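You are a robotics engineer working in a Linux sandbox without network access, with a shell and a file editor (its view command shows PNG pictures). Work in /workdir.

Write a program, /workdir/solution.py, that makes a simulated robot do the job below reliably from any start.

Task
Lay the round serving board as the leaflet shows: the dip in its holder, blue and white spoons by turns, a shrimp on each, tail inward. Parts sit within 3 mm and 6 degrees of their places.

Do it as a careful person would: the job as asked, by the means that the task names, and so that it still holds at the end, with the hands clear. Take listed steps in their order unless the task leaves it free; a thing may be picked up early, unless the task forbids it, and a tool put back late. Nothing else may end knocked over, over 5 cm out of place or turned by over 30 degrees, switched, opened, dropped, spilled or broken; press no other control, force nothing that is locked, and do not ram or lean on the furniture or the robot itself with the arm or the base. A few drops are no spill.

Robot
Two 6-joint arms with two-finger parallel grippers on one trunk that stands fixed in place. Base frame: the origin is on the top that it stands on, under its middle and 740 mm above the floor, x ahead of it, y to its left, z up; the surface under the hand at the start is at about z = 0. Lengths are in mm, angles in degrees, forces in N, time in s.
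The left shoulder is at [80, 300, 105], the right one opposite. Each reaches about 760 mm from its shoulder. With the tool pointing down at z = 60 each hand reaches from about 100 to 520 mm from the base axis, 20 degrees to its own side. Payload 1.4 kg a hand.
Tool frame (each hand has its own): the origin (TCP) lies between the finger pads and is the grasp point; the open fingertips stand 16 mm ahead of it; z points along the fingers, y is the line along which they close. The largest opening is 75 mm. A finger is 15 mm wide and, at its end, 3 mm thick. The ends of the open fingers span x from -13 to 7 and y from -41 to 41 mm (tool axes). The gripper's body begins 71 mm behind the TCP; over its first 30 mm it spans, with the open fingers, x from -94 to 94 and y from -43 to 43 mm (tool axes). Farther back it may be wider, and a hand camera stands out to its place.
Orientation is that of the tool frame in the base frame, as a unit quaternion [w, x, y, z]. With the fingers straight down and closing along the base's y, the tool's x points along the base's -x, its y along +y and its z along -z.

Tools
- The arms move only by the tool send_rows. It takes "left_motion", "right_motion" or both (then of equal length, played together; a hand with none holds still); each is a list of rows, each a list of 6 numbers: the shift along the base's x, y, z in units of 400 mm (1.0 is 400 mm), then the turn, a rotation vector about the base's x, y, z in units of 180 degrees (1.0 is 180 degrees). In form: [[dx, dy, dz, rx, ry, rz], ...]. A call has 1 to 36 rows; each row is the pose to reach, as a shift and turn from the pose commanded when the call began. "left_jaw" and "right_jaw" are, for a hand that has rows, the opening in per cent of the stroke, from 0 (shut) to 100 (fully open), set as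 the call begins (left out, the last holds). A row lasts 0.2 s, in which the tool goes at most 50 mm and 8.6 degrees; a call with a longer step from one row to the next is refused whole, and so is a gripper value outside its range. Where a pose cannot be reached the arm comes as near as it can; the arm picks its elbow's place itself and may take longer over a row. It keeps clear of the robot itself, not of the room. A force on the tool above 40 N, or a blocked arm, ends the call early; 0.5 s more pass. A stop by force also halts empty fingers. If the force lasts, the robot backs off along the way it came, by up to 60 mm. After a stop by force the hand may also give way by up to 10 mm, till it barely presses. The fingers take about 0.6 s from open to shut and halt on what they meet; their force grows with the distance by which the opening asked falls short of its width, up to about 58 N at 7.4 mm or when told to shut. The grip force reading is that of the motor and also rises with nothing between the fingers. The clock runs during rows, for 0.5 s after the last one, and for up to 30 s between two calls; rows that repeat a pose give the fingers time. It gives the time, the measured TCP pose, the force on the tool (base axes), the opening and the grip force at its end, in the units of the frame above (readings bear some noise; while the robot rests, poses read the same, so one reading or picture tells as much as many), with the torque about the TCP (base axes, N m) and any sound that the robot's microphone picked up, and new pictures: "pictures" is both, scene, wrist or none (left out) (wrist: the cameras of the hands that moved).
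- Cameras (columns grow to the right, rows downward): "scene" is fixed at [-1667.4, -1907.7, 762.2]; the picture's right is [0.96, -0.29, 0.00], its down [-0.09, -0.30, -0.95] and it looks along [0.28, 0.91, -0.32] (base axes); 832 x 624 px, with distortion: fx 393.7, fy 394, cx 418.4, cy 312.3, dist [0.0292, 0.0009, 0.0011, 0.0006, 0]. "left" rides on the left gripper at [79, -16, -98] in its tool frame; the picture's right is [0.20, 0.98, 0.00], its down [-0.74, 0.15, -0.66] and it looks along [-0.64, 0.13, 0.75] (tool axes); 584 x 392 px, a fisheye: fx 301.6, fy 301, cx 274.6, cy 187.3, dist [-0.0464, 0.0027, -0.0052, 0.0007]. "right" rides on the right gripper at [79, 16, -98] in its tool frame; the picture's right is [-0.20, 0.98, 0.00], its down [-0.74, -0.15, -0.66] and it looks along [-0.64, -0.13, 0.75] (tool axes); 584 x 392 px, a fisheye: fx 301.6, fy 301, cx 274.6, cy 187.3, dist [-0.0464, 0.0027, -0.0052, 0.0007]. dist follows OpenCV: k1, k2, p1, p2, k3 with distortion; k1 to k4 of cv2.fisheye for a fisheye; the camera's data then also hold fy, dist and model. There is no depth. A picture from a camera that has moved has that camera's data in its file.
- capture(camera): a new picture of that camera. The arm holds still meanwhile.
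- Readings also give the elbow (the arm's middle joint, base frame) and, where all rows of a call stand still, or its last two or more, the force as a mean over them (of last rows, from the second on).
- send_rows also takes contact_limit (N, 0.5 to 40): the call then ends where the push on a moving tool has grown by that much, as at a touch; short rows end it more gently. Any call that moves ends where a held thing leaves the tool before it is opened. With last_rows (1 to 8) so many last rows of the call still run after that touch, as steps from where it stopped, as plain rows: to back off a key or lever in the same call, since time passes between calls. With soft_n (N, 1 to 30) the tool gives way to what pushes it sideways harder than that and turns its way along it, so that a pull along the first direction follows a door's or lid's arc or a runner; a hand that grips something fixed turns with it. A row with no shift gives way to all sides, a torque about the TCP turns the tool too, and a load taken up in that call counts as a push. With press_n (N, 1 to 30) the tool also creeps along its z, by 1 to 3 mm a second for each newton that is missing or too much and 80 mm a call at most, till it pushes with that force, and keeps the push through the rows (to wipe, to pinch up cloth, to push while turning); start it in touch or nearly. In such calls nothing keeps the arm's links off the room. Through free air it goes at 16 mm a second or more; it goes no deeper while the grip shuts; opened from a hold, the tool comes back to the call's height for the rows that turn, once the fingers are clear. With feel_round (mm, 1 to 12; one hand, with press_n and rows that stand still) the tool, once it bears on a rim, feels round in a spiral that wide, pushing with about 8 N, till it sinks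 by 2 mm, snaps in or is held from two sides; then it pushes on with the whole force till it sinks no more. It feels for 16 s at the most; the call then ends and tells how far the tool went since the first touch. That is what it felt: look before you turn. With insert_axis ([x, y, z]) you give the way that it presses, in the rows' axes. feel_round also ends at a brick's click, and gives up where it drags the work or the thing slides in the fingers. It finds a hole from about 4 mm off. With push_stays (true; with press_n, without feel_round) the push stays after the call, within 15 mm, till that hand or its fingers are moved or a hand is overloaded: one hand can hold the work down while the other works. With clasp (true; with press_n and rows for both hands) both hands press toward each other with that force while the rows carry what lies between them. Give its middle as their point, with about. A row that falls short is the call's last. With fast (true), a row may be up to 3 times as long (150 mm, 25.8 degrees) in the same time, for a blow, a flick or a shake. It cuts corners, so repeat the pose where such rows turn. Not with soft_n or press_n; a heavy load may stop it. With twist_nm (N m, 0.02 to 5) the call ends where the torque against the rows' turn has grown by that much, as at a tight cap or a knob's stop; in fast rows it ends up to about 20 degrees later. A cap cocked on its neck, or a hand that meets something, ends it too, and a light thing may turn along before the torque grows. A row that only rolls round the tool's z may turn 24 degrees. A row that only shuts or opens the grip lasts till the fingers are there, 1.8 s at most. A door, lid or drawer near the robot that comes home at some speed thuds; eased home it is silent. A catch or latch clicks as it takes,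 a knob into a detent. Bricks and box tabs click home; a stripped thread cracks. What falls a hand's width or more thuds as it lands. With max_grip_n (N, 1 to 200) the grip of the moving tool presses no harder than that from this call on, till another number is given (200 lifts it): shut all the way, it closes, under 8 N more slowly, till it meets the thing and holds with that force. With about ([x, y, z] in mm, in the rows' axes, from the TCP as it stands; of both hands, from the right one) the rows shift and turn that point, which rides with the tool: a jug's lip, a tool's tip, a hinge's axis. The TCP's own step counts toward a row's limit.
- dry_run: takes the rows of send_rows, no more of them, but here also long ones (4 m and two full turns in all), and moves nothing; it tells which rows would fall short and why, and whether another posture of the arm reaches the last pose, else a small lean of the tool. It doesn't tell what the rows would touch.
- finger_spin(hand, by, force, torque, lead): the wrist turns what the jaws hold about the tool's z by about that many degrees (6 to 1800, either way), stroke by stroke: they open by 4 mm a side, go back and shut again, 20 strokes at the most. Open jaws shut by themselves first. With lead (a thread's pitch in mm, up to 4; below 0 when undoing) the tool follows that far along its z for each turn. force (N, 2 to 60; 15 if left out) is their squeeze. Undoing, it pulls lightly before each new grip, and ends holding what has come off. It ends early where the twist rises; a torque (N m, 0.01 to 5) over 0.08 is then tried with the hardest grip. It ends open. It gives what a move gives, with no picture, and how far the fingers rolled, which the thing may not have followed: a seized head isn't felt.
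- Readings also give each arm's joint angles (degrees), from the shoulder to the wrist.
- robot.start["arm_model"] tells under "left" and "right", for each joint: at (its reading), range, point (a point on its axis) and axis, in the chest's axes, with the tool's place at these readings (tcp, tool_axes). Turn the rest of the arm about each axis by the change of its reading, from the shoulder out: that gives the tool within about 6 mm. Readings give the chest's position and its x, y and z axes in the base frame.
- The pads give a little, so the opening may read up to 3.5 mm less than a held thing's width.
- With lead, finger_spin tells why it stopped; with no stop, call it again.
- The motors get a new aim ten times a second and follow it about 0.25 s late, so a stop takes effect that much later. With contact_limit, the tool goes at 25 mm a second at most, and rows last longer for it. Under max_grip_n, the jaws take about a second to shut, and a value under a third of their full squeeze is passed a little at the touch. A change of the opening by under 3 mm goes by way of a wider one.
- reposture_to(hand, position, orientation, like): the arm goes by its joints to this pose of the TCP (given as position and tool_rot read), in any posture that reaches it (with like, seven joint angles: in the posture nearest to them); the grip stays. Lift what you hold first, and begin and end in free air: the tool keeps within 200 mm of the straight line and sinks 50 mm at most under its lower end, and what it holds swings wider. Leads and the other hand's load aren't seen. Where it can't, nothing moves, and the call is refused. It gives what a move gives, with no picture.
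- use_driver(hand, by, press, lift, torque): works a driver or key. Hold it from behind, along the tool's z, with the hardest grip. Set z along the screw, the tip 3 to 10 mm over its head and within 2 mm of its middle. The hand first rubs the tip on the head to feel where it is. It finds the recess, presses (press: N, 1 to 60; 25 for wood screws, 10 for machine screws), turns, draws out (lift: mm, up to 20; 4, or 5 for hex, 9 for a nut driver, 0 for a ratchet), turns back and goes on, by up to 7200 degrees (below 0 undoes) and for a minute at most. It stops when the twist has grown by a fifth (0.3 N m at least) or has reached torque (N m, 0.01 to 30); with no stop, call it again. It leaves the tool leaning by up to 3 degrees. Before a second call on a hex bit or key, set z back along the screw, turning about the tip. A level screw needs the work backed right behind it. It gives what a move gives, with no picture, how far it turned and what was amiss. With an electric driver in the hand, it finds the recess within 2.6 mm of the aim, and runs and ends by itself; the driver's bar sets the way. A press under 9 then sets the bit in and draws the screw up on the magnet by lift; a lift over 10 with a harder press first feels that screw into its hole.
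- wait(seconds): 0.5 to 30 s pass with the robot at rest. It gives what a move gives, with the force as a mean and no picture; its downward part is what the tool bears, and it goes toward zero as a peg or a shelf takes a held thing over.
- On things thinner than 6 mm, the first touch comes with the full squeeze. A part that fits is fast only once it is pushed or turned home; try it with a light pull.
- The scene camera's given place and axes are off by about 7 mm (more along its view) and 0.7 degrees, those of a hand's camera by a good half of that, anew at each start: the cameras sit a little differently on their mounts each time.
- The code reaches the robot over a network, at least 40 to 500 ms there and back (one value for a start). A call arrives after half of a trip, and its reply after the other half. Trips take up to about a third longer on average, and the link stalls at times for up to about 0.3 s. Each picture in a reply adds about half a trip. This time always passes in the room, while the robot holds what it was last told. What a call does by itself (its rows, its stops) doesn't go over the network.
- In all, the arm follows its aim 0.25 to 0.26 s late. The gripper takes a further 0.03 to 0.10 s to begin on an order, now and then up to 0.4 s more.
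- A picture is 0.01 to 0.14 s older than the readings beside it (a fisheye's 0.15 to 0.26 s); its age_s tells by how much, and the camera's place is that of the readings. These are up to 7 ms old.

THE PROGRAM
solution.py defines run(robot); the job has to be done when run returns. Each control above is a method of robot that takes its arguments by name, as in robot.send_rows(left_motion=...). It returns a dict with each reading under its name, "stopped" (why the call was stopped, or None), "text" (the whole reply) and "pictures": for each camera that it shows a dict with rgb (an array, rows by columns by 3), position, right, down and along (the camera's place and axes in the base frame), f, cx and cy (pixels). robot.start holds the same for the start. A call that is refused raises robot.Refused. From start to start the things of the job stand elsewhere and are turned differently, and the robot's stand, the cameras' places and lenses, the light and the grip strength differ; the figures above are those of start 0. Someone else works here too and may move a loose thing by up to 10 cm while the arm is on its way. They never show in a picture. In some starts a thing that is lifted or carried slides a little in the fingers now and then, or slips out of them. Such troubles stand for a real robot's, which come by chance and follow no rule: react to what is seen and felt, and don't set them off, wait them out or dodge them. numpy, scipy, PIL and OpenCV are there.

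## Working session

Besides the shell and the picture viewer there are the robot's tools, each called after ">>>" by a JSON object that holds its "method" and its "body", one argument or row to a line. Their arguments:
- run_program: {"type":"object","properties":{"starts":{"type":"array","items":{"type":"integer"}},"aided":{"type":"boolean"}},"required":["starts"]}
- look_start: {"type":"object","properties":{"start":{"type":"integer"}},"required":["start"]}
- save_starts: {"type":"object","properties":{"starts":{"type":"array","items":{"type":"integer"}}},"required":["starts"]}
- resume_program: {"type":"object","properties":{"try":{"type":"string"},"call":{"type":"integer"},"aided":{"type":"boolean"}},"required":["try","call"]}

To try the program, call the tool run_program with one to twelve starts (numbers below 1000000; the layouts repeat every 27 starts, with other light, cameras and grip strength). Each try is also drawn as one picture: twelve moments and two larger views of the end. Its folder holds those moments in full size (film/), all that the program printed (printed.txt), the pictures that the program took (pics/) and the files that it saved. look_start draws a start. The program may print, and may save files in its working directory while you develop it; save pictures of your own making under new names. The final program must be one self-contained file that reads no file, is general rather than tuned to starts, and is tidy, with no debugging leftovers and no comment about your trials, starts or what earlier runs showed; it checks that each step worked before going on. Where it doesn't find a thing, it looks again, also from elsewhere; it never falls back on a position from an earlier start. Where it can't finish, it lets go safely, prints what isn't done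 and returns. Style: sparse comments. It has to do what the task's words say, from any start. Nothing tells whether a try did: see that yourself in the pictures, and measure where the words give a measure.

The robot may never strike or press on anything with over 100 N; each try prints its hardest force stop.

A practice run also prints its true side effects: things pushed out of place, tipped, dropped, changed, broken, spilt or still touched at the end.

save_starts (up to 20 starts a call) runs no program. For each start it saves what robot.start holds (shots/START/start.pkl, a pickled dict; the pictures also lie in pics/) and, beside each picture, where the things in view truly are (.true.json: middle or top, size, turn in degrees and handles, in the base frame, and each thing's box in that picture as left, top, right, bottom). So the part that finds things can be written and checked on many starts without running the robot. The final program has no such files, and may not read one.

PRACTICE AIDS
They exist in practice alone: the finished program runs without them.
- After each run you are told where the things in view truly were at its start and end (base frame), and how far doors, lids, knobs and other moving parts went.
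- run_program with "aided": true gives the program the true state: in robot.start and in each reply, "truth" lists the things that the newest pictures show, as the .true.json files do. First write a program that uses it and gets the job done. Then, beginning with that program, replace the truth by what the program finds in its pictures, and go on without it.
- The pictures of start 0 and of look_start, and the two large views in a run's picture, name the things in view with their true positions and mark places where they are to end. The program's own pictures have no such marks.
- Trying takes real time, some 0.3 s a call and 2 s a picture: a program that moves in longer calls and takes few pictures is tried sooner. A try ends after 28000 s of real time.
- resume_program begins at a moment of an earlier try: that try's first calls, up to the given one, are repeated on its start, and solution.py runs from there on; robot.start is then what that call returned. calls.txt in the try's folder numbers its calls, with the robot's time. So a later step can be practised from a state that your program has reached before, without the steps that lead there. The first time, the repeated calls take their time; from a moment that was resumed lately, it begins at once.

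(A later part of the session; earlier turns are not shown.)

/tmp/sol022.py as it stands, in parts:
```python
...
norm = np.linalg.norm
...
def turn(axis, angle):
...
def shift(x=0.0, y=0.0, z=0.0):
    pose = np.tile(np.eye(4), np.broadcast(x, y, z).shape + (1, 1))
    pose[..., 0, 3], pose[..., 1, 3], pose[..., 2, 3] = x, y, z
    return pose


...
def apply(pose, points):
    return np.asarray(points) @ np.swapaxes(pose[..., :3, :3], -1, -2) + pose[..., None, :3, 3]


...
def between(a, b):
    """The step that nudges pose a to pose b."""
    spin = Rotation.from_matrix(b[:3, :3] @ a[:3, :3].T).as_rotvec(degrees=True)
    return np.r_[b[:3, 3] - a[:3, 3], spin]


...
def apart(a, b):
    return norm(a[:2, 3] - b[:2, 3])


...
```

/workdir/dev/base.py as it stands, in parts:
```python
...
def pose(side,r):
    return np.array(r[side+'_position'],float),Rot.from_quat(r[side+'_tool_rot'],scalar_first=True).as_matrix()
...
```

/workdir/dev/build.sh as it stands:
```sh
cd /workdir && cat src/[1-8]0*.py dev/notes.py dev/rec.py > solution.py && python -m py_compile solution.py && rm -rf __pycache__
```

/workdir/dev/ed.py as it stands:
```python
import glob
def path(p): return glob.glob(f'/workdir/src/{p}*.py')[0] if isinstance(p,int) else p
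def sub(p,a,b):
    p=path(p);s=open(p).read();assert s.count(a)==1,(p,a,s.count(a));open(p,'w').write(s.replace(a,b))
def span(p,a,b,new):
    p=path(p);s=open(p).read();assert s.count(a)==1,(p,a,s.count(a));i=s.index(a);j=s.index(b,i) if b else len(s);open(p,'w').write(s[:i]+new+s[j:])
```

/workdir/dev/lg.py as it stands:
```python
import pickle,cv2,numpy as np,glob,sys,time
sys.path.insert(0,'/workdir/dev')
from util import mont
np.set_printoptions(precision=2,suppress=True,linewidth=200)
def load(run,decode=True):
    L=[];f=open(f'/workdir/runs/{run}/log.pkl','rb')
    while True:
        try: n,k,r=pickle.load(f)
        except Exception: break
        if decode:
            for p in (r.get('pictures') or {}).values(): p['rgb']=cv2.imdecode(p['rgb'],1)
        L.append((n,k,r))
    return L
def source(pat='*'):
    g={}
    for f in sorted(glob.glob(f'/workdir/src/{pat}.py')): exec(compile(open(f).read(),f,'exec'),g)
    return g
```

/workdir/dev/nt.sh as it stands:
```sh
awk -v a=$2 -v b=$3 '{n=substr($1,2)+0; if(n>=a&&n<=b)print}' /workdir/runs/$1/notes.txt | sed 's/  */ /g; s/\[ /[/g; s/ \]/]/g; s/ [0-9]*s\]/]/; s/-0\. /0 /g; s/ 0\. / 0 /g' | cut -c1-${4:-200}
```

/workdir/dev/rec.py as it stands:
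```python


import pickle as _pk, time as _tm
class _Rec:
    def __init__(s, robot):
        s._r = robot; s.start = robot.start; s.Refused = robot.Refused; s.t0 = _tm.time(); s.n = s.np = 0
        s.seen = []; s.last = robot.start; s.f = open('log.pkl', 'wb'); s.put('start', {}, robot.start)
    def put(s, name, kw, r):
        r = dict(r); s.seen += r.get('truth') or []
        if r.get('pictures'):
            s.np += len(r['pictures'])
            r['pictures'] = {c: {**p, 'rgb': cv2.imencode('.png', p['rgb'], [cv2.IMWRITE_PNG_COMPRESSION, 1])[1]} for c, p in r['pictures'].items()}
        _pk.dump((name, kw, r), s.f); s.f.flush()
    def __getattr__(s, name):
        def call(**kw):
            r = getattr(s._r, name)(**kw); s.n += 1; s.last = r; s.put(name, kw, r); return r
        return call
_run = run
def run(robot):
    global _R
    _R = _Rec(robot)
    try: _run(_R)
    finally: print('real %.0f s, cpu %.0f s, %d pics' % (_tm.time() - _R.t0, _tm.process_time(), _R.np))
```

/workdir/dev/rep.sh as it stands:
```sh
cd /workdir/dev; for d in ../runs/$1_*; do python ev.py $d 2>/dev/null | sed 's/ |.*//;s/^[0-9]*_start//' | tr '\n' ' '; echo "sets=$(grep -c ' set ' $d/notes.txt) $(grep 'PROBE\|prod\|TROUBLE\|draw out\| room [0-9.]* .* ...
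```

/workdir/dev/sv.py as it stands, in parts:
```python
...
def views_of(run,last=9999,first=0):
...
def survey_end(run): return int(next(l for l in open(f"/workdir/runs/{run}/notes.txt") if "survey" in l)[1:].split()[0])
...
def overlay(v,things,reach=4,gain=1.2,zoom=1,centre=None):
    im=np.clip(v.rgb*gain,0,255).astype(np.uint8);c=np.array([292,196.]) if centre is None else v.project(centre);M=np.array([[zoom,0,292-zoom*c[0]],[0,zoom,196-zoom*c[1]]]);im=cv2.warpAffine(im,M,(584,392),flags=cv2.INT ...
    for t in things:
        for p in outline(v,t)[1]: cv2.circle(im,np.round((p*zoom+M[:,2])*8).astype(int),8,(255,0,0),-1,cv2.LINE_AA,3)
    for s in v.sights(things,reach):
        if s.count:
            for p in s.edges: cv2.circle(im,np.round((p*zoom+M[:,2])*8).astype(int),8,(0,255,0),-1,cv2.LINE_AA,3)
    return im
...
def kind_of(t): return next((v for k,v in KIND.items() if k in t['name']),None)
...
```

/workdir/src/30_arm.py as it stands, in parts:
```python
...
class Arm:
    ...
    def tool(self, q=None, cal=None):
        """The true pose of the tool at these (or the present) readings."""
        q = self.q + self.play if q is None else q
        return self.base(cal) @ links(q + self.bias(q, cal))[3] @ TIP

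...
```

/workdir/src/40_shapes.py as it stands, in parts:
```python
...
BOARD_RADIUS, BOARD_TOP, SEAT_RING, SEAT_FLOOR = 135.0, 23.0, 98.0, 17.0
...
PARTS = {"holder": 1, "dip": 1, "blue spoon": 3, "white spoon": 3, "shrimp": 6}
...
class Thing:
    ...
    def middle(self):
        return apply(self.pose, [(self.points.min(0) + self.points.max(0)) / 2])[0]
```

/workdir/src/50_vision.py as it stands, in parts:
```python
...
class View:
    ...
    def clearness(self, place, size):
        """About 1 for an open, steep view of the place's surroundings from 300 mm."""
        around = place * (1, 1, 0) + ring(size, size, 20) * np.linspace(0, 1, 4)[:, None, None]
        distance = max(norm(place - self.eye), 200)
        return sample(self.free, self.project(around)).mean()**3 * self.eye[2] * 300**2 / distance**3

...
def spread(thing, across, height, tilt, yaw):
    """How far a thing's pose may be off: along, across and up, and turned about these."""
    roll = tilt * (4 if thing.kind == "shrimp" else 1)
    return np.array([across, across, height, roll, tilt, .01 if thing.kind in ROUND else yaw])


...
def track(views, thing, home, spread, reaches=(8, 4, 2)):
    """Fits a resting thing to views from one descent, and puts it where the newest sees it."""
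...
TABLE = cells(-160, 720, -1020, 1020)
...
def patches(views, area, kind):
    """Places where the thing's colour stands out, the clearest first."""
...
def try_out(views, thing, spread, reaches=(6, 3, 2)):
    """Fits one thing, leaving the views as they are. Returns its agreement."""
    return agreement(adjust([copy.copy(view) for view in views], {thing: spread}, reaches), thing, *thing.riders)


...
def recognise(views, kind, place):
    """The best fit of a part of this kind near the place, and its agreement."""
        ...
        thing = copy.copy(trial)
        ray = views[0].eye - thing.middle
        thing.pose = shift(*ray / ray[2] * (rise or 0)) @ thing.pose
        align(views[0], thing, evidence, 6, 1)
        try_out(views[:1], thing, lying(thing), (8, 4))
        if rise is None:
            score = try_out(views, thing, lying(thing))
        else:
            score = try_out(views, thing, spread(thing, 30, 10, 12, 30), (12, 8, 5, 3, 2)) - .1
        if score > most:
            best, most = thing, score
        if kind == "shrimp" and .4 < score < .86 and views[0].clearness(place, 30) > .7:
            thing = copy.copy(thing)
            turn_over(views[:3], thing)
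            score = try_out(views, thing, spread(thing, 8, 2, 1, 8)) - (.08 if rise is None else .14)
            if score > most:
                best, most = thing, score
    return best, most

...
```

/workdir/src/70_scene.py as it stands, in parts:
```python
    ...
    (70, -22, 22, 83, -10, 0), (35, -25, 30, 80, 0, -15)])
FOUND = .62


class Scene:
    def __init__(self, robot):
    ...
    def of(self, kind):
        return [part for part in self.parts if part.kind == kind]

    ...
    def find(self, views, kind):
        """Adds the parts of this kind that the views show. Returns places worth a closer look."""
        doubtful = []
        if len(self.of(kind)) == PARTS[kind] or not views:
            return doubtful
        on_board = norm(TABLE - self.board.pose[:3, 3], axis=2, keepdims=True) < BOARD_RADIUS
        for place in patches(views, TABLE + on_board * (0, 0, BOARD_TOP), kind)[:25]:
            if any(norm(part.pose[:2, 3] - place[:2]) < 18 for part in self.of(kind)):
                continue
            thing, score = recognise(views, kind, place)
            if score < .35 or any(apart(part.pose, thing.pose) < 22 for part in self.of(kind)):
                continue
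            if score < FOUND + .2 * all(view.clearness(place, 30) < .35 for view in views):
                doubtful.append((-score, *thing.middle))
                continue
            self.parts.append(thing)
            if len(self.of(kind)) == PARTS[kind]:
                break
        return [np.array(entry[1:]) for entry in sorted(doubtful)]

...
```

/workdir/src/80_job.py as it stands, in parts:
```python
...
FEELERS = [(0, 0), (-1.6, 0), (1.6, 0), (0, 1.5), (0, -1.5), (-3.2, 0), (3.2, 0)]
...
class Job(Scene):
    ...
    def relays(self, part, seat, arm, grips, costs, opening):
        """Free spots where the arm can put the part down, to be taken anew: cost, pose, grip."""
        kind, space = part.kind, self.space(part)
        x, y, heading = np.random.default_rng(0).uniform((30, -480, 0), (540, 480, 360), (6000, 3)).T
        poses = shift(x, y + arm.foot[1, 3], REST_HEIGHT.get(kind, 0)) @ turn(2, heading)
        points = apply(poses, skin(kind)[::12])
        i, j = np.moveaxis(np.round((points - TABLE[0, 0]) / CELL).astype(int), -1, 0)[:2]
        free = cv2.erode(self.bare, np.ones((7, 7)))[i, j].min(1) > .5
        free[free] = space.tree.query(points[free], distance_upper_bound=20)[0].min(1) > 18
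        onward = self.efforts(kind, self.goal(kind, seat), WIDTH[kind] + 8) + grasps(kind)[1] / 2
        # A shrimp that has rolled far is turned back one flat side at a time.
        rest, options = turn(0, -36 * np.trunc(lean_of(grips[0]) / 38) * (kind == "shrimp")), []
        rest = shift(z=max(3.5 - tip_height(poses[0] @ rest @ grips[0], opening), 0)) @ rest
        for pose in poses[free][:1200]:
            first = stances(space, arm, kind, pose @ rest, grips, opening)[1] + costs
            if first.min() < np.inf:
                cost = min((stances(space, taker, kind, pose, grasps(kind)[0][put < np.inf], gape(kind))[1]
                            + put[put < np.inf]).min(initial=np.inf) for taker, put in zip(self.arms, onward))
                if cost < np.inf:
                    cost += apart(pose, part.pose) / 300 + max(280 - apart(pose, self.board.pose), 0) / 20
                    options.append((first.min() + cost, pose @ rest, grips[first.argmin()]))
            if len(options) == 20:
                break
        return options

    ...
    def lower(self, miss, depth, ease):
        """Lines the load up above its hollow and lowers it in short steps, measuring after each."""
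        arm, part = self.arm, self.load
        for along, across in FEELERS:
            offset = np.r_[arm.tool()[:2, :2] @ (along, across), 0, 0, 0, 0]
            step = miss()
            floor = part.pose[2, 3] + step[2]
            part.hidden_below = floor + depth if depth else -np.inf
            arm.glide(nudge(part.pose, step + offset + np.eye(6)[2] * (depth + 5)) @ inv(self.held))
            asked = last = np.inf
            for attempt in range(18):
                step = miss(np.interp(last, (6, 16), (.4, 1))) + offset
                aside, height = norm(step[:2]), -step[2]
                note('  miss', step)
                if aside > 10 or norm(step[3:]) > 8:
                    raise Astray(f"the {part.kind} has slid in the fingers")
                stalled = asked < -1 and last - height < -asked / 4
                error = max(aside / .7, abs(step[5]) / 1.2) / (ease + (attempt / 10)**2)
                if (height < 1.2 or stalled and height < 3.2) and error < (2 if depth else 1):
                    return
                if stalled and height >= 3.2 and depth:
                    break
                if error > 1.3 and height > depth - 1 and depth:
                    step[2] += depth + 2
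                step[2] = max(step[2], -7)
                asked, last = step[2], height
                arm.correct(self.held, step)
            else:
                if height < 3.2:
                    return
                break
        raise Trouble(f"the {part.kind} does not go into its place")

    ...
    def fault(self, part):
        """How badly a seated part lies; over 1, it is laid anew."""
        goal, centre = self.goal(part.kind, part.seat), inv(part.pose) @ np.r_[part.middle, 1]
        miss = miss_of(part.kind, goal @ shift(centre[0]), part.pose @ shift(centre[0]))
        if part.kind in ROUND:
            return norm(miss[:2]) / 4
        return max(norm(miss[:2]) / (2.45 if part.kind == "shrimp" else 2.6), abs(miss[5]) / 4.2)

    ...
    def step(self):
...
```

```bash
cd /workdir/dev && cat > a.py <<'EOF'
from ed import *
sub(80,"        for along, across in FEELERS:\n","        for number, (along, across) in enumerate(FEELERS):\n")
sub(80,'''                if (height < 1.2 or stalled and height < 3.2) and error < (2 if depth else 1):
                    return
                if stalled and height >= 3.2 and depth:
''','''                sunk = height < 3.2 + min(number / 2, 1.3) * (norm(step[3:5]) < 3)
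                if (height < 1.2 or stalled and sunk) and error < (2 if depth else 1):
                    return
                if stalled and not sunk and depth:
''')
sub(80,"                if height < 3.2:\n                    return","                if sunk:\n                    return")
sub(80,"(2.45 if part.kind","(2.25 if part.kind")
EOF
python a.py
cat > c5.py <<'EOF'
from sv import *
for run in sys.argv[1:]:
    run=run.split('/')[-1]
    S,V,L=views_of(run,survey_end(run));views=list(V.values())
    T=[t for n,k,r in L for t in r['truth']];o=[];good=[]
    for kind in PARTS:
        got=[]
        for rank,place in enumerate(patches(views,TABLE,kind)[:PARTS[kind]+5]):
            t,s=recognise(views,kind,place)
            if s<.35: continue
            x=min(T,key=lambda x:norm((np.array(x['centre'])-t.middle)[:2]));low=apply(t.pose,t.points)[:,2].min();c=max(v.clearness(place,30) for v in views)
            if kind_of(x)==kind and norm((np.array(x['centre'])-t.middle)[:2])<22:
                if not any(norm(np.array(x['centre'])-g)<5 for g in got) and (s<.75 or abs(low-2)>4): good.append('%s %.2f z%.0f c%.1f'%(kind[:2],s,low,c))
                got.append(x['centre'])
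            elif s>.45: o.append('%s=%s#%d %.2f z%.0f c%.1f'%(kind[:2],x['name'][-9:],rank,s,low,c))
    print(run.replace('_start',':'),'FALSE',o,'WEAK',good,flush=True)
EOF
export OMP_NUM_THREADS=1 OPENBLAS_NUM_THREADS=1; (timeout 570 python c5.py ../runs/029_start{19,11,25,26,45,7,72} ../runs/026* > /tmp/a.txt & timeout 570 python c5.py ../runs/028* ../runs/027* > /tmp/b.txt; wait); cat /tmp/a.txt /tmp/b.txt | tr -d "'"
```

```text
029:19 FALSE [sh=brass lid#1 0.50 z-24 c1.1, sh=mill foot#9 0.61 z-9 c0.2] WEAK []
029:11 FALSE [sh=mill foot#8 0.55 z-7 c0.2] WEAK []
029:25 FALSE [] WEAK []
029:26 FALSE [sh=brass lid#7 0.47 z0 c0.6, sh=brass lid#8 0.50 z1 c0.1, sh=brass lid#9 0.57 z-4 c0.2] WEAK []
029:45 FALSE [sh=drive hub#10 0.52 z4 c0.3] WEAK [di 0.72 z1 c0.5]
029:7 FALSE [ho=brass lid#4 0.75 z-21 c1.2] WEAK []
029:72 FALSE [sh=brass lid#5 0.60 z-1 c0.1, sh=drive hub#10 0.50 z-5 c0.3] WEAK [di 0.73 z1 c0.5]
026:1 FALSE [sh=brass lid#8 0.50 z1 c0.6, sh=brass lid#10 0.50 z1 c0.7] WEAK []
026:10 FALSE [sh=brass lid#6 0.46 z1 c0.4, sh=brass lid#10 0.46 z1 c0.5] WEAK []
026:2 FALSE [ho=brass lid#5 0.68 z-21 c1.2, sh=mill foot#5 0.60 z4 c0.2] WEAK [di 0.68 z1 c0.8]
026:6 FALSE [] WEAK [sh 0.63 z1 c0.2, sh 0.74 z3 c0.7]
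028:0 FALSE [sh=brass lid#6 0.47 z-1 c0.6, sh=ss barrel#7 0.55 z8 c0.1, sh=brass lid#10 0.48 z-3 c0.7] WEAK []
028:10 FALSE [sh=brass lid#6 0.45 z0 c0.4, sh=brass lid#10 0.46 z-0 c0.5] WEAK []
028:2 FALSE [sh=mill foot#7 0.68 z-7 c0.2] WEAK [di 0.68 z1 c0.8]
028:23 FALSE [] WEAK []
028:3 FALSE [sh=brass lid#9 0.49 z1 c0.1] WEAK []
028:6 FALSE [] WEAK []
028:72 FALSE [] WEAK [di 0.74 z1 c0.5]
028:88 FALSE [ho=brass lid#5 0.77 z-20 c1.2] WEAK []
027:41 FALSE [ho=brass lid#3 0.45 z-14 c0.9] WEAK []
027:44 FALSE [sh=ass crank#6 0.47 z-2 c0.2, sh=brass lid#8 0.48 z-1 c0.5, sh=brass lid#9 0.48 z1 c0.6] WEAK []
027:48 FALSE [sh=brass lid#6 0.45 z1 c0.1] WEAK []
027:63 FALSE [sh=brass lid#6 0.48 z-0 c0.6] WEAK [di 0.72 z1 c0.7]
027:72 FALSE [sh=drive hub#10 0.47 z-6 c0.3] WEAK [di 0.71 z1 c0.5]
027:79 FALSE [ho=brass lid#5 0.62 z-17 c0.6, sh=brass lid#6 0.52 z-0 c0.4, sh=brass lid#7 0.47 z7 c0.6] WEAK []
027:88 FALSE [ho=brass lid#5 0.74 z-21 c1.2] WEAK []
027:92 FALSE [ho=brass lid#5 0.71 z-19 c1.1, sh=brass lid#7 0.45 z-2 c1.2, sh=mill foot#9 0.62 z2 c0.2] WEAK [sh 0.70 z4 c0.8]
```

```bash
cd /workdir/dev && cat > b.py <<'EOF'
from sv import *
seen=set()
for run in sorted(glob.glob('../runs/0[12]*'),reverse=True):
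    run=run.split('/')[-1];no=int(run.split('start')[1])%27
    if no in seen: continue
    try: L=load(run,False)[:48];T=[t for n,k,r in L for t in r['truth']]
    except Exception: continue
    if len(L)<12: continue
    seen.add(no);B=[t for t in T if kind_of(t)=='board'][0]['centre']
    d=lambda t:abs(t['centre'][1]-B[1])
    o=min([t for t in T if not kind_of(t) and 'tray' not in t['name'] and 'leaf' not in t['name']],key=d,default=None)
    print(no,int(max(d(t) for t in T if kind_of(t))),o and (int(d(o)),o['name'][-8:]),end=' | ')
print({t['name'] for t in T})
EOF
python b.py
```

```text
18 452 (679, 'rass lid') | 7 495 (715, 'ss crank') | 4 457 (714, 'ss crank') | 26 513 (711, 'rass lid') | 25 426 (779, 'r sleeve') | 19 427 (681, 'ss crank') | 11 451 (700, 'ss crank') | 6 488 (707, 'ss crank') | 3 503 (714, 'rass lid') | 23 488 (740, 'r sleeve') | 2 450 (704, 'ss crank') | 10 519 (730, 'rass lid') | 0 551 (707, 'rass lid') | 9 450 (715, 'ss crank') | 21 473 (708, 'rass lid') | 17 554 (714, 'r sleeve') | 14 474 (692, 'ss crank') | 1 457 (730, 'r sleeve') | 13 514 (758, 'r sleeve') | 24 529 (698, 'rass lid') | 20 451 (729, 'rass lid') | 16 535 (719, 'r sleeve') | 8 443 (695, 'ss crank') | 5 501 (755, 'r sleeve') | 12 452 (716, 'rass lid') | {'round serving board', 'copper hot plate', 'baked kataifi shrimp', 'blue tasting spoon', 'domed brass lid', 'copper dip holder', 'aluminium oven tray', 'pepper dip cup', 'white tasting spoon', 'leaflet', 'spacer sleeve'}
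```

```bash
cd /workdir/dev && cat > a.py <<'EOF'
from ed import *
sub(70,'''        on_board = norm(TABLE - self.board.pose[:3, 3], axis=2, keepdims=True) < BOARD_RADIUS
        for place in patches(views, TABLE + on_board * (0, 0, BOARD_TOP), kind)[:25]:
''','''        on_board = norm(TABLE - self.board.pose[:3, 3], axis=2, keepdims=True) < BOARD_RADIUS
        places = patches(views, TABLE + on_board * (0, 0, BOARD_TOP), kind)
        for place in places[abs(places[:, 1] - self.board.middle[1]) < WORKPLACE][:25]:
''')
sub(70,"FOUND = .62\n","FOUND = .62\n# What lies farther to the side of the board belongs to other jobs.\nWORKPLACE = 660.0\n")
sub(70,'''            if score < .35 or any(apart(part.pose, thing.pose) < 22 for part in self.of(kind)):
''','''            if score < .35 or any(apart(part.pose, thing.pose) < 22 for part in self.of(kind)):
''')
sub(50,'''            score = try_out(views, thing, spread(thing, 30, 10, 12, 30), (12, 8, 5, 3, 2)) - .1
''','''            score = try_out(views, thing, spread(thing, 30, 10, 12, 30), (12, 8, 5, 3, 2)) - .1
            score *= apply(thing.pose, thing.points)[:, 2].min() > -6
''')
sub(80,"        free = cv2.erode(self.bare, np.ones((7, 7)))[i, j].min(1) > .5\n","""        free = cv2.erode(self.bare, np.ones((7, 7)))[i, j].min(1) > .5
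        free &= abs(poses[:, 1, 3] - self.board.middle[1]) < WORKPLACE - 110
""")
EOF
python a.py; sh build.sh; (python fake.py 18 & python fake.py 4; wait) | cut -c1-200
```

```text
4 sR[155. -84.] ROOM 52 [16.  3.  0.] [-28.  -1.  36.  54.  -0.  38.] [0.4 0.4 0.4 0.4 0.7 inf] hR0 dR0 bR4 bR2 bR0 wR5 wR3 wL[287. -19.] wR1 sR3 sR1 sR0 sR2 sR4 sR5 robot 701 s, cpu 44
18 sL[326.   3.] bL[ 95. 517.] ROOM 32 [37.  0.  0.] [-18.  -5.  41.  55.  -0.  57.] [0.4 0.4 0.4 0.4 0.4 0.5] hL0 dL0 bL0 bL4 bL2 wL3 wL1 wL5 sL3 sL4 sL0 sL5 sR1 sR2 robot 723 s, cpu 46
```

>>> {"method": "run_program", "body": {
  "starts": [4,99,100,106,103,96,15,17],
  "aided": true
}}

```text
start 4: the program ran to its end; ended at 1070 s after 528 calls; force stops 0; side effects: none; picture: runs/030_start4/film.png
truly, at the start (base frame, mm): round serving board middle [264.0, -376.0, 12.0], turned -93.0 degrees; blue tasting spoon middle [95.0, -127.0, 17.0], turned -34.0 degrees; baked kataifi shrimp middle [250.0, -588.0, 18.0], turned -92.0 degrees; white tasting spoon middle [207.0, 23.0, 17.0], turned 91.0 degrees; baked kataifi shrimp middle [80.0, -775.0, 14.0], turned 121.0 degrees; blue tasting spoon middle [263.0, -123.0, 17.0], turned -89.0 degrees; baked kataifi shrimp middle [291.0, -659.0, 18.0], turned -129.0 degrees; white tasting spoon middle [318.0, 81.0, 17.0], turned 72.0 degrees; baked kataifi shrimp middle [211.0, -710.0, 18.0], turned -32.0 degrees; blue tasting spoon middle [356.0, -125.0, 17.0], turned 81.0 degrees; baked kataifi shrimp middle [338.0, -690.0, 18.0], turned -121.0 degrees; white tasting spoon middle [451.0, 67.0, 17.0], turned -34.0 degrees; baked kataifi shrimp middle [269.0, -798.0, 18.0], turned 145.0 degrees; copper dip holder middle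 [474.0, -77.0, 14.0], turned 75.0 degrees; pepper dip cup middle [473.0, -642.0, 21.0], turned -145.0 degrees; brass crank middle [367.0, 338.0, 17.0], turned -78.0 degrees
truly, at the end (base frame, mm): round serving board middle [268.0, -375.0, 12.0], turned -93.0 degrees; blue tasting spoon middle [159.0, -431.0, 34.0], turned -152.0 degrees; baked kataifi shrimp middle [343.0, -336.0, 41.0], turned 27.0 degrees; white tasting spoon middle [262.0, -498.0, 34.0], turned -92.0 degrees; baked kataifi shrimp middle [273.0, -290.0, 41.0], turned 87.0 degrees; blue tasting spoon middle [275.0, -251.0, 34.0], turned 87.0 degrees; baked kataifi shrimp middle [196.0, -329.0, 41.0], turned 147.0 degrees; white tasting spoon middle [378.0, -318.0, 34.0], turned 27.0 degrees; baked kataifi shrimp middle [339.0, -421.0, 41.0], turned -33.0 degrees; blue tasting spoon middle [372.0, -442.0, 34.0], turned -33.0 degrees; baked kataifi shrimp middle [264.0, -460.0, 41.0], turned -93.0 degrees; white tasting spoon middle [164.0, -307.0, 34.0], turned 147.0 degrees; baked kataifi shrimp middle [192.0, -414.0, 41.0], turned -152.0 degrees; copper dip holder middle [268.0, -375.0, 31.0], turned 163.0 degrees; pepper dip cup middle [269.0, -375.0, 49.0], turned -148.0 degrees; aluminium oven tray middle [263.0, -699.0, 6.0], turned -123.0 degrees
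real 1381 s, cpu 135 s, 254 pics

start 99: the program ran to its end; ended at 1171 s after 570 calls; force stops 0; side effects: none; picture: runs/030_start99/film.png
truly, at the start (base frame, mm): round serving board middle [266.0, 271.0, 12.0], turned -178.0 degrees; blue tasting spoon middle [166.0, 543.0, 17.0], turned 91.0 degrees; baked kataifi shrimp middle [282.0, -116.0, 18.0], turned 46.0 degrees; white tasting spoon middle [49.0, 654.0, 17.0], turned -1.0 degrees; baked kataifi shrimp middle [92.0, -104.0, 14.0], turned 90.0 degrees; blue tasting spoon middle [275.0, 498.0, 17.0], turned 68.0 degrees; baked kataifi shrimp middle [287.0, 95.0, 14.0], turned -5.0 degrees; white tasting spoon middle [250.0, 647.0, 17.0], turned 76.0 degrees; baked kataifi shrimp middle [384.0, -181.0, 18.0], turned -72.0 degrees; blue tasting spoon middle [366.0, 485.0, 17.0], turned 93.0 degrees; baked kataifi shrimp middle [422.0, -103.0, 18.0], turned -169.0 degrees; white tasting spoon middle [403.0, 660.0, 17.0], turned -104.0 degrees; baked kataifi shrimp middle [441.0, -165.0, 18.0], turned -78.0 degrees; copper dip holder middle [528.0, 553.0, 14.0], turned -149.0 degrees; pepper dip cup middle [434.0, 79.0, 21.0], turned 173.0 degrees; aluminium oven tray middle [372.0, -136.0, 6.0], turned -75.0 degrees
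truly, at the end (base frame, mm): round serving board middle [304.0, 269.0, 12.0], turned -177.0 degrees; blue tasting spoon middle [360.0, 380.0, 34.0], turned 64.0 degrees; baked kataifi shrimp middle [342.0, 344.0, 41.0], turned 63.0 degrees; white tasting spoon middle [249.0, 158.0, 34.0], turned -117.0 degrees; baked kataifi shrimp middle [219.0, 264.0, 41.0], turned -177.0 degrees; blue tasting spoon middle [373.0, 165.0, 34.0], turned -56.0 degrees; baked kataifi shrimp middle [389.0, 273.0, 41.0], turned 3.0 degrees; white tasting spoon middle [428.0, 276.0, 34.0], turned 3.0 degrees; baked kataifi shrimp middle [266.0, 193.0, 41.0], turned -117.0 degrees; blue tasting spoon middle [180.0, 261.0, 34.0], turned -177.0 degrees; baked kataifi shrimp middle [257.0, 340.0, 41.0], turned 123.0 degrees; white tasting spoon middle [235.0, 373.0, 34.0], turned 123.0 degrees; baked kataifi shrimp middle [351.0, 198.0, 41.0], turned -57.0 degrees; copper dip holder middle [304.0, 268.0, 31.0], turned 169.0 degrees; pepper dip cup middle [305.0, 269.0, 49.0], turned -155.0 degrees; spacer sleeve middle [85.0, -585.0, 31.0], turned -90.0 degrees
real 1563 s, cpu 191 s, 269 pics

start 100: the program ran to its end; ended at 963 s after 503 calls; force stops 0; side effects: none; picture: runs/030_start100/film.png
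truly, at the start (base frame, mm): round serving board middle [278.0, -343.0, 12.0], turned 10.0 degrees; baked kataifi shrimp middle [56.0, -521.0, 14.0], turned 94.0 degrees; white tasting spoon middle [199.0, 84.0, 17.0], turned -120.0 degrees; baked kataifi shrimp middle [33.0, -757.0, 14.0], turned -144.0 degrees; blue tasting spoon middle [291.0, -108.0, 17.0], turned 81.0 degrees; baked kataifi shrimp middle [247.0, -574.0, 18.0], turned 99.0 degrees; white tasting spoon middle [292.0, 41.0, 17.0], turned 92.0 degrees; baked kataifi shrimp middle [244.0, -661.0, 18.0], turned -48.0 degrees; blue tasting spoon middle [372.0, -90.0, 17.0], turned 82.0 degrees; baked kataifi shrimp middle [352.0, -585.0, 18.0], turned -89.0 degrees; white tasting spoon middle [425.0, 71.0, 17.0], turned 143.0 degrees; baked kataifi shrimp middle [351.0, -681.0, 18.0], turned -94.0 degrees; copper dip holder middle [511.0, -50.0, 14.0], turned -6.0 degrees; pepper dip cup middle [488.0, -688.0, 21.0], turned 71.0 degrees; brass crank middle [367.0, 338.0, 17.0], turned -78.0 degrees; domed brass lid middle [240.0, 350.0, 12.0], turned -90.0 degrees
truly, at the end (base frame, mm): round serving board middle [302.0, -341.0, 12.0], turned 11.0 degrees; blue tasting spoon middle [179.0, -365.0, 34.0], turned -169.0 degrees; baked kataifi shrimp middle [218.0, -357.0, 41.0], turned -169.0 degrees; white tasting spoon middle [261.0, -458.0, 34.0], turned -109.0 degrees; baked kataifi shrimp middle [329.0, -260.0, 41.0], turned 71.0 degrees; blue tasting spoon middle [382.0, -434.0, 34.0], turned -49.0 degrees; baked kataifi shrimp middle [246.0, -277.0, 41.0], turned 131.0 degrees; white tasting spoon middle [422.0, -317.0, 34.0], turned 11.0 degrees; baked kataifi shrimp middle [274.0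, -421.0, 41.0], turned -109.0 degrees; blue tasting spoon middle [341.0, -223.0, 34.0], turned 72.0 degrees; baked kataifi shrimp middle [357.0, -405.0, 41.0], turned -49.0 degrees; white tasting spoon middle [220.0, -248.0, 34.0], turned 130.0 degrees; baked kataifi shrimp middle [384.0, -324.0, 41.0], turned 11.0 degrees; copper dip holder middle [301.0, -341.0, 31.0], turned -54.0 degrees; pepper dip cup middle [301.0, -341.0, 49.0], turned 126.0 degrees; flanged mill foot middle [290.0, 610.0, 26.0], turned -90.0 degrees
real 1310 s, cpu 146 s, 239 pics

start 106: the program ran to its end; ended at 1301 s after 587 calls; force stops 0; side effects: none; picture: runs/030_start106/film.png
truly, at the start (base frame, mm): round serving board middle [275.0, 249.0, 12.0], turned 178.0 degrees; blue tasting spoon middle [103.0, 480.0, 17.0], turned 109.0 degrees; baked kataifi shrimp middle [122.0, -100.0, 14.0], turned -125.0 degrees; white tasting spoon middle [112.0, 624.0, 17.0], turned 35.0 degrees; baked kataifi shrimp middle [188.0, -164.0, 18.0], turned -92.0 degrees; blue tasting spoon middle [219.0, 493.0, 17.0], turned -126.0 degrees; baked kataifi shrimp middle [243.0, -66.0, 18.0], turned -94.0 degrees; white tasting spoon middle [284.0, 675.0, 17.0], turned 101.0 degrees; baked kataifi shrimp middle [244.0, -162.0, 18.0], turned -85.0 degrees; blue tasting spoon middle [329.0, 501.0, 17.0], turned 82.0 degrees; baked kataifi shrimp middle [442.0, 29.0, 14.0], turned -25.0 degrees; white tasting spoon middle [495.0, 650.0, 17.0], turned 115.0 degrees; baked kataifi shrimp middle [303.0, -160.0, 18.0], turned -91.0 degrees; copper dip holder middle [448.0, 501.0, 14.0], turned -164.0 degrees; pepper dip cup middle [409.0, -86.0, 21.0], turned -23.0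 degrees; leaflet middle [607.0, 196.0, 133.0], turned -90.0 degrees
truly, at the end (base frame, mm): round serving board middle [305.0, 248.0, 12.0], turned 179.0 degrees; blue tasting spoon middle [365.0, 140.0, 34.0], turned -60.0 degrees; baked kataifi shrimp middle [264.0, 323.0, 41.0], turned 119.0 degrees; white tasting spoon middle [242.0, 143.0, 34.0], turned -120.0 degrees; baked kataifi shrimp middle [347.0, 322.0, 41.0], turned 59.0 degrees; blue tasting spoon middle [181.0, 250.0, 34.0], turned 180.0 degrees; baked kataifi shrimp middle [262.0, 176.0, 41.0], turned -122.0 degrees; white tasting spoon middle [243.0, 356.0, 34.0], turned 119.0 degrees; baked kataifi shrimp middle [346.0, 175.0, 41.0], turned -62.0 degrees; blue tasting spoon middle [368.0, 356.0, 34.0], turned 60.0 degrees; baked kataifi shrimp middle [391.0, 247.0, 41.0], turned -1.0 degrees; white tasting spoon middle [429.0, 247.0, 34.0], turned -1.0 degrees; baked kataifi shrimp middle [219.0, 250.0, 41.0], turned 180.0 degrees; copper dip holder middle [306.0, 248.0, 31.0], turned 122.0 degrees; pepper dip cup middle [306.0, 249.0, 49.0], turned -112.0 degrees; spacer sleeve middle [85.0, -585.0, 31.0], turned -90.0 degrees
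real 1626 s, cpu 249 s, 266 pics

start 103: the program ran to its end; ended at 1290 s after 588 calls; force stops 0; side effects: none; picture: runs/030_start103/film.png
truly, at the start (base frame, mm): round serving board middle [315.0, -410.0, 12.0], turned -88.0 degrees; baked kataifi shrimp middle [226.0, -646.0, 18.0], turned -85.0 degrees; white tasting spoon middle [168.0, 114.0, 17.0], turned 62.0 degrees; baked kataifi shrimp middle [70.0, -655.0, 14.0], turned -92.0 degrees; blue tasting spoon middle [283.0, -167.0, 17.0], turned 93.0 degrees; baked kataifi shrimp middle [286.0, -646.0, 18.0], turned -96.0 degrees; white tasting spoon middle [183.0, -49.0, 17.0], turned 57.0 degrees; baked kataifi shrimp middle [230.0, -876.0, 14.0], turned 22.0 degrees; blue tasting spoon middle [365.0, -187.0, 17.0], turned 88.0 degrees; baked kataifi shrimp middle [343.0, -646.0, 18.0], turned -88.0 degrees; white tasting spoon middle [287.0, 81.0, 17.0], turned 102.0 degrees; baked kataifi shrimp middle [355.0, -816.0, 15.0], turned -37.0 degrees; copper dip holder middle [453.0, -98.0, 14.0], turned -125.0 degrees; pepper dip cup middle [487.0, -722.0, 21.0], turned -113.0 degrees; brass crank middle [367.0, 338.0, 17.0], turned -78.0 degrees; domed brass lid middle [240.0, 350.0, 12.0], turned -90.0 degrees
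truly, at the end (base frame, mm): round serving board middle [315.0, -410.0, 12.0], turned -88.0 degrees; blue tasting spoon middle [205.0, -352.0, 34.0], turned 152.0 degrees; baked kataifi shrimp middle [244.0, -455.0, 41.0], turned -148.0 degrees; white tasting spoon middle [210.0, -476.0, 34.0], turned -147.0 degrees; blue tasting spoon middle [319.0, -535.0, 34.0], turned -88.0 degrees; baked kataifi shrimp middle [319.0, -495.0, 41.0], turned -88.0 degrees; white tasting spoon middle [311.0, -286.0, 34.0], turned 92.0 degrees; baked kataifi shrimp middle [230.0, -876.0, 14.0], turned 22.0 degrees; blue tasting spoon middle [419.0, -344.0, 34.0], turned 32.0 degrees; baked kataifi shrimp middle [386.0, -365.0, 41.0], turned 32.0 degrees; white tasting spoon middle [424.0, -467.0, 34.0], turned -28.0 degrees; baked kataifi shrimp middle [355.0, -816.0, 14.0], turned -36.0 degrees; copper dip holder middle [314.0, -410.0, 31.0], turned -31.0 degrees; pepper dip cup middle [315.0, -411.0, 49.0], turned -51.0 degrees; flanged mill foot middle [290.0, 610.0, 26.0], turned -90.0 degrees; aluminium oven tray middle [284.0, -694.0, 6.0], turned -90.0 degrees
Not done: 2 x shrimp not in place.
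real 1538 s, cpu 158 s, 288 pics

start 96: the program ran to its end; ended at 1208 s after 587 calls; force stops 0; side effects: none; picture: runs/030_start96/film.png
truly, at the start (base frame, mm): round serving board middle [296.0, -367.0, 12.0], turned -91.0 degrees; blue tasting spoon middle [166.0, -133.0, 17.0], turned -53.0 degrees; baked kataifi shrimp middle [71.0, -527.0, 14.0], turned -114.0 degrees; white tasting spoon middle [159.0, 57.0, 17.0], turned 120.0 degrees; baked kataifi shrimp middle [190.0, -737.0, 18.0], turned -92.0 degrees; blue tasting spoon middle [287.0, -141.0, 17.0], turned 76.0 degrees; baked kataifi shrimp middle [194.0, -546.0, 14.0], turned 20.0 degrees; white tasting spoon middle [269.0, 7.0, 17.0], turned 77.0 degrees; baked kataifi shrimp middle [269.0, -733.0, 18.0], turned -121.0 degrees; blue tasting spoon middle [377.0, -100.0, 17.0], turned 90.0 degrees; baked kataifi shrimp middle [367.0, -694.0, 18.0], turned -126.0 degrees; white tasting spoon middle [446.0, 6.0, 17.0], turned -86.0 degrees; baked kataifi shrimp middle [287.0, -807.0, 18.0], turned -119.0 degrees; copper dip holder middle [445.0, -131.0, 14.0], turned -91.0 degrees; pepper dip cup middle [500.0, -698.0, 21.0], turned 19.0 degrees; brass crank middle [367.0, 338.0, 17.0], turned -78.0 degrees
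truly, at the end (base frame, mm): round serving board middle [296.0, -367.0, 12.0], turned -91.0 degrees; blue tasting spoon middle [187.0, -427.0, 34.0], turned -151.0 degrees; white tasting spoon middle [293.0, -491.0, 34.0], turned -91.0 degrees; baked kataifi shrimp middle [294.0, -450.0, 41.0], turned -91.0 degrees; blue tasting spoon middle [301.0, -244.0, 34.0], turned 88.0 degrees; baked kataifi shrimp middle [224.0, -323.0, 41.0], turned 149.0 degrees; white tasting spoon middle [404.0, -308.0, 34.0], turned 29.0 degrees; baked kataifi shrimp middle [369.0, -327.0, 41.0], turned 29.0 degrees; blue tasting spoon middle [401.0, -432.0, 34.0], turned -33.0 degrees; baked kataifi shrimp middle [299.0, -283.0, 41.0], turned 88.0 degrees; white tasting spoon middle [189.0, -303.0, 34.0], turned 149.0 degrees; baked kataifi shrimp middle [369.0, -411.0, 41.0], turned -31.0 degrees; copper dip holder middle [296.0, -368.0, 31.0], turned 29.0 degrees; pepper dip cup middle [295.0, -368.0, 49.0], turned 89.0 degrees; flanged mill foot middle [290.0, 610.0, 26.0], turned -90.0 degrees; brass barrel middle [300.0, 460.0, 50.0], turned -90.0 degrees
real 1540 s, cpu 172 s, 288 pics

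start 15: the program ran to its end; ended at 1019 s after 495 calls; force stops 0; side effects: none; picture: runs/030_start15/film.png
truly, at the start (base frame, mm): round serving board middle [296.0, -367.0, 12.0], turned -91.0 degrees; blue tasting spoon middle [166.0, -133.0, 17.0], turned -53.0 degrees; baked kataifi shrimp middle [71.0, -527.0, 14.0], turned -114.0 degrees; white tasting spoon middle [159.0, 57.0, 17.0], turned 120.0 degrees; baked kataifi shrimp middle [190.0, -737.0, 18.0], turned -92.0 degrees; blue tasting spoon middle [287.0, -141.0, 17.0], turned 76.0 degrees; baked kataifi shrimp middle [194.0, -546.0, 14.0], turned 20.0 degrees; white tasting spoon middle [269.0, 7.0, 17.0], turned 77.0 degrees; baked kataifi shrimp middle [269.0, -733.0, 18.0], turned -121.0 degrees; blue tasting spoon middle [377.0, -100.0, 17.0], turned 90.0 degrees; baked kataifi shrimp middle [367.0, -694.0, 18.0], turned -126.0 degrees; white tasting spoon middle [446.0, 6.0, 17.0], turned -86.0 degrees; baked kataifi shrimp middle [287.0, -807.0, 18.0], turned -119.0 degrees; copper dip holder middle [445.0, -131.0, 14.0], turned -91.0 degrees; pepper dip cup middle [500.0, -698.0, 21.0], turned 19.0 degrees; brass crank middle [367.0, 338.0, 17.0], turned -78.0 degrees
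truly, at the end (base frame, mm): round serving board middle [296.0, -367.0, 12.0], turned -91.0 degrees; blue tasting spoon middle [187.0, -426.0, 34.0], turned -152.0 degrees; baked kataifi shrimp middle [222.0, -408.0, 41.0], turned -152.0 degrees; white tasting spoon middle [293.0, -492.0, 34.0], turned -91.0 degrees; baked kataifi shrimp middle [369.0, -326.0, 41.0], turned 29.0 degrees; blue tasting spoon middle [299.0, -244.0, 34.0], turned 89.0 degrees; baked kataifi shrimp middle [223.0, -324.0, 41.0], turned 148.0 degrees; white tasting spoon middle [403.0, -308.0, 34.0], turned 29.0 degrees; baked kataifi shrimp middle [298.0, -282.0, 41.0], turned 88.0 degrees; blue tasting spoon middle [401.0, -432.0, 34.0], turned -31.0 degrees; baked kataifi shrimp middle [293.0, -453.0, 41.0], turned -91.0 degrees; white tasting spoon middle [190.0, -304.0, 34.0], turned 148.0 degrees; baked kataifi shrimp middle [368.0, -410.0, 41.0], turned -31.0 degrees; copper dip holder middle [295.0, -367.0, 31.0], turned -151.0 degrees; pepper dip cup middle [295.0, -367.0, 49.0], turned 18.0 degrees; flanged mill foot middle [290.0, 610.0, 26.0], turned -90.0 degrees
real 1397 s, cpu 138 s, 250 pics

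start 17: the program ran to its end; ended at 1036 s after 516 calls; force stops 0; side effects: none; picture: runs/030_start17/film.png
truly, at the start (base frame, mm): round serving board middle [321.0, -66.0, 12.0], turned 180.0 degrees; blue tasting spoon middle [192.0, 153.0, 17.0], turned 113.0 degrees; baked kataifi shrimp middle [228.0, -289.0, 18.0], turned -84.0 degrees; white tasting spoon middle [170.0, 424.0, 17.0], turned 104.0 degrees; baked kataifi shrimp middle [133.0, -383.0, 14.0], turned -150.0 degrees; blue tasting spoon middle [296.0, 288.0, 17.0], turned 86.0 degrees; baked kataifi shrimp middle [288.0, -288.0, 18.0], turned -95.0 degrees; white tasting spoon middle [457.0, 488.0, 17.0], turned 125.0 degrees; baked kataifi shrimp middle [299.0, -513.0, 14.0], turned 7.0 degrees; blue tasting spoon middle [374.0, 152.0, 17.0], turned 98.0 degrees; baked kataifi shrimp middle [344.0, -287.0, 18.0], turned -87.0 degrees; white tasting spoon middle [474.0, 358.0, 17.0], turned -26.0 degrees; baked kataifi shrimp middle [314.0, -371.0, 18.0], turned 14.0 degrees; copper dip holder middle [485.0, 241.0, 14.0], turned -70.0 degrees; pepper dip cup middle [479.0, -387.0, 21.0], turned 106.0 degrees; aluminium oven tray middle [288.0, -337.0, 6.0], turned -89.0 degrees
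truly, at the end (base frame, mm): round serving board middle [321.0, -66.0, 12.0], turned 180.0 degrees; blue tasting spoon middle [445.0, -67.0, 34.0], turned 0.0 degrees; baked kataifi shrimp middle [237.0, -65.0, 41.0], turned 179.0 degrees; white tasting spoon middle [198.0, -65.0, 34.0], turned 180.0 degrees; blue tasting spoon middle [259.0, -171.0, 34.0], turned -121.0 degrees; baked kataifi shrimp middle [279.0, -138.0, 41.0], turned -121.0 degrees; white tasting spoon middle [384.0, 40.0, 34.0], turned 60.0 degrees; blue tasting spoon middle [261.0, 43.0, 34.0], turned 119.0 degrees; baked kataifi shrimp middle [363.0, -139.0, 41.0], turned -61.0 degrees; white tasting spoon middle [382.0, -173.0, 34.0], turned -60.0 degrees; baked kataifi shrimp middle [405.0, -66.0, 41.0], turned -1.0 degrees; copper dip holder middle [321.0, -66.0, 31.0], turned 21.0 degrees; pepper dip cup middle [322.0, -66.0, 49.0], turned 152.0 degrees; spacer sleeve middle [125.0, -780.0, 31.0], turned -90.0 degrees; spacer sleeve middle [85.0, -835.0, 31.0], turned -90.0 degrees; copper hot plate middle [280.0, -885.0, 11.0], turned -90.0 degrees
real 1260 s, cpu 113 s, 254 pics
```

```bash
cd /workdir/dev; sh rep.sh 030 8; grep -h "plan shr\|fetch\|deliver\|TROUBLE\|prod" ../runs/030_start103/notes.txt | sed 's/  */ /g' | cut -c1-150 | tail -42 | head -26; head -4 ../runs/030_start103/notes.txt | sed 's/  */ /g'; grep -h bearings ../runs/030*/notes.txt | tr '\n' ' '
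```

```text
100 n=14 alt worst 1.8 mm 1 deg sets=14 103 room 73.14 [23.1 2. 0. ] [23. 0. 0.] |
103 n=12 alt worst 1.6 mm 1 deg sets=12 386 shrimp is not where it was|
106 n=14 alt worst 2.2 mm 1 deg sets=14 102 room 33.34 [ 3.1 -0.1 0. ] [4.7 0. 0.|139 room 59.84 [26.5 -0.4 0. ] [33.3 0. 0|
15 n=14 alt worst 2.1 mm 1 deg sets=14 
17 n=14 alt worst 2.7 mm 1 deg sets=14 480 shrimp is not where it was|
4 n=14 alt worst 1.1 mm 1 deg sets=14 96 room 64.61 [ 4.1 1.2 -0. ] [5.2 0.9 0.|
96 n=14 alt worst 2.9 mm 2 deg sets=16 302 held thing left tool|303 white spoon is not in fingers|
99 n=14 alt worst 1.8 mm 1 deg sets=14 134 room 62.98 [37.3 -1.5 0. ] [38.2 0. 0|
[437 908s] plan shrimp [ 363.5 -825.6 14.4] seat 5 9.54
[437 908s] fetch right [ -0. 0. -40.] [-63.7 53.8 -35.5 32.7 15.8 -22.1]
[441 918s] TROUBLE Astray('the shrimp is not where it was')
[446 933s] plan shrimp [ 363.3 -825.3 15. ] seat 5 9.49
[446 933s] fetch right [ -0. 0. -40.] [-63.7 53.7 -35.4 32.7 15.8 -22.1]
[454 949s] TROUBLE Astray('the shrimp is not where it was')
[459 964s] plan shrimp [ 363.3 -825.4 15.2] seat 5 9.48
[459 964s] fetch right [ -0. 0. -40.] [-63.7 53.7 -35.5 32.7 15.8 -22.1]
[463 974s] TROUBLE Astray('the shrimp is not where it was')
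[468 989s] plan shrimp [ 363.4 -825.5 14.6] seat 5 9.51
[468 989s] fetch right [ -0. 0. -40.] [-63.7 53.8 -35.4 32.6 15.7 -22. ]
[472 1000s] TROUBLE Astray('the shrimp is not where it was')
[477 1015s] plan shrimp [ 363. -825.6 14.3] seat 5 9.54
[477 1015s] fetch right [ -0. 0. -40.] [-63.7 53.7 -35.3 32.6 15.8 -22.1]
[488 1038s] TROUBLE Astray('the shrimp is not where it was')
[493 1052s] plan shrimp [ 363.5 -825.3 14.3] seat 5 9.53
[493 1052s] fetch right [ -0. 0. -40.] [-63.7 53.8 -35.3 32.6 15.7 -22.1]
[497 1063s] TROUBLE Astray('the shrimp is not where it was')
[502 1078s] plan shrimp [ 362.8 -825.1 14.4] seat 5 9.51
[502 1078s] fetch right [ -0. 0. -40.] [-63.7 53.6 -35.1 32.5 15.8 -22.2]
[510 1093s] TROUBLE Astray('the shrimp is not where it was')
[515 1108s] plan shrimp [ 363.2 -825.7 14.7] seat 5 9.51
[515 1108s] fetch right [ -0. 0. -40.] [-63.7 53.8 -35.5 32.6 15.7 -22. ]
[519 1118s] TROUBLE Astray('the shrimp is not where it was')
[524 1134s] plan shrimp [ 363.1 -825.3 14.8] seat 5 9.49
[524 1134s] fetch right [ -0. 0. -40.] [-63.7 53.6 -35.3 32.6 15.7 -22.1]
[34 94s] bearings 0.93
[42 159s] survey 36 views [(array([ 496., -404.]), 1.12), (array([436., 620.]), 1.03)]
[42 159s] left [ 0.3 0.6 -0. -0.3 -1. -2.1 0. 0. 0.1 -0. 0.1 0.1 -5.3 2.7 0.6 0.3 -0.8 -0.3 -0.4 0.5 0. 0. ]
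[42 159s] right [-0.1 0.4 0.2 1.9 1. -0.3 0.1 0. -0. -0.2 0.1 0.1 5.2 -2.7 -2.9 -0.1 -1. -0.2 -0.2 0.6 0.2 0. ]
[46 100s] bearings 0.98 [34 94s] bearings 0.93 [45 110s] bearings 0.98 [45 110s] bearings 0.98 [45 105s] bearings 0.97 [45 107s] bearings 0.98 [46 110s] bearings 0.98 [45 108s] bearings 0.98 
```

```bash
cd /workdir/dev && sh nt.sh 030_start103 437 456 150; head -20 ../runs/030_start103/notes.txt | grep shrimp | sed 's/  */ /g'; cat > b.py <<'EOF'
from sv import *
run='030_start103'
S,V,L=views_of(run,456,437);ims=[]
P=shift(363.3,-825.3,14.5)@turn(2,-37)
for i,v in V.items():
    t=Thing('shrimp',P)
    if norm(v.tool[:3,3]-t.middle)>90: continue
    s=track([v],t,P,spread(t,5,1.5,.2,4),(10,5,3,2))
    print(i,[(round(float(x.share),2),round(float(x.quality),2)) for x in s],between(P,t.pose))
    ims.append(overlay(v,[t],4,1.3,2,t.middle))
cv2.imwrite('/workdir/view/m.png',cv2.resize(np.vstack([np.hstack(ims[0:3]),np.hstack(ims[3:6])]),None,fx=.85,fy=.85)[...,::-1])
EOF
python b.py
```

```text
[437] plan shrimp [363.5 -825.6 14.4] seat 5 9.54
[437] fetch right [0 0 -40.] [-63.7 53.8 -35.5 32.7 15.8 -22.1]
[439] locate 1 0.82 [0.1 0.7 0.7 -0.1 0 -0.4] est-true [-1.4 -2. 2.] yaw -0.5 tilt 0.1/0 z [0.0, 29.0]
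[441] locate 1 0.37 [2.3 -0.8 -0.4 0 0.1 2.] est-true [0.8 -1.8 1.7] yaw 1.6 tilt 0.1/0 z [0.0, 29.0]
[441] TROUBLE Astray('the shrimp is not where it was')
[446] plan shrimp [363.3 -825.3 15.] seat 5 9.49
[446] fetch right [0 0 -40.] [-63.7 53.7 -35.4 32.7 15.8 -22.1]
[448] locate 1 0.81 [0.2 1.4 0.3 0 0 -0.2] est-true [-2.1 -1.4 2.3] yaw -0.3 tilt 0.0/0 z [0.0, 29.0]
[450] locate 1 0.41 [1.4 -1.9 0.5 0 -0.1 0.3] est-true [0.2 -2.1 2.7] yaw -0.0 tilt 0.1/0 z [0.0, 29.0]
[450] miss 25 [4.6 1. 4.7 -0.7 -0.1 0.7]
[452] locate 1 0.47 [0.3 0.2 -0.9 0 0.1 1.7] est-true [0.2 -2.2 1.9] yaw 1.7 tilt 0.0/0 z [0.0, 29.0]
[452] miss 25 [0.9 0.8 -1.7 -0.5 1. 1.6]
[454] locate 1 0.38 [-0.1 0.3 -0.2 0 0.1 -0.6] est-true [0. -1.9 1.7] yaw 1.1 tilt 0.1/0 z [0.0, 29.0]
[454] TROUBLE Astray('the shrimp is not where it was')
[42 159s] shrimp [ 223.6 -660.8 16.8] -84.93 est-true [ 0.9 -3.7 -0.3] yaw 0.1 tilt 0.0/0 z [4.0, 33.0]
[42 159s] shrimp [ 281.6 -661. 16.7] -95.74 est-true [ 1.7 -2.9 -0.4] yaw 0.3 tilt 0.0/0 z [4.0, 33.0]
[42 159s] shrimp [ 339.9 -660.7 16.9] -87.84 est-true [ 1. -3.7 -0.1] yaw 0.2 tilt 0.1/0 z [4.0, 33.0]
[42 159s] shrimp [ 66.6 -668.9 13.8] -92.69 est-true [ 0.4 -2.8 0.8] yaw -0.7 tilt 0.0/0 z [0.0, 29.0]
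[42 159s] shrimp [ 361.8 -826.5 14. ] -36.52 est-true [-1.9 -4.4 -0.1] yaw 0.5 tilt 0.0/2 z [0.0, 29.0]
[42 159s] shrimp [ 239. -873. 14.3] 21.45 est-true [-4.1 -0.5 1.2] yaw -0.6 tilt 0.0/0 z [0.0, 29.0]
437 [(1.0, 0.97)] [-0.02 -0.43 -0.04  0.02 -0.01  0.76]
439 [(0.98, 0.83)] [ 0.24  0.48  0.68 -0.04 -0.03  0.5 ]
441 [(1.0, 0.35)] [ 2.6  -0.27  0.3  -0.07  0.04  2.56]
448 [(0.94, 0.84)] [ 0.42  1.11  0.5   0.01 -0.04  0.61]
450 [(1.0, 0.44)] [ 1.71 -0.57  1.33  0.02 -0.19  0.86]
452 [(1.0, 0.47)] [ 2.12 -0.6   0.34 -0.02 -0.04  2.46]
454 [(0.96, 0.37)] [ 2.14 -0.36  0.07 -0.01  0.1   2.29]
```

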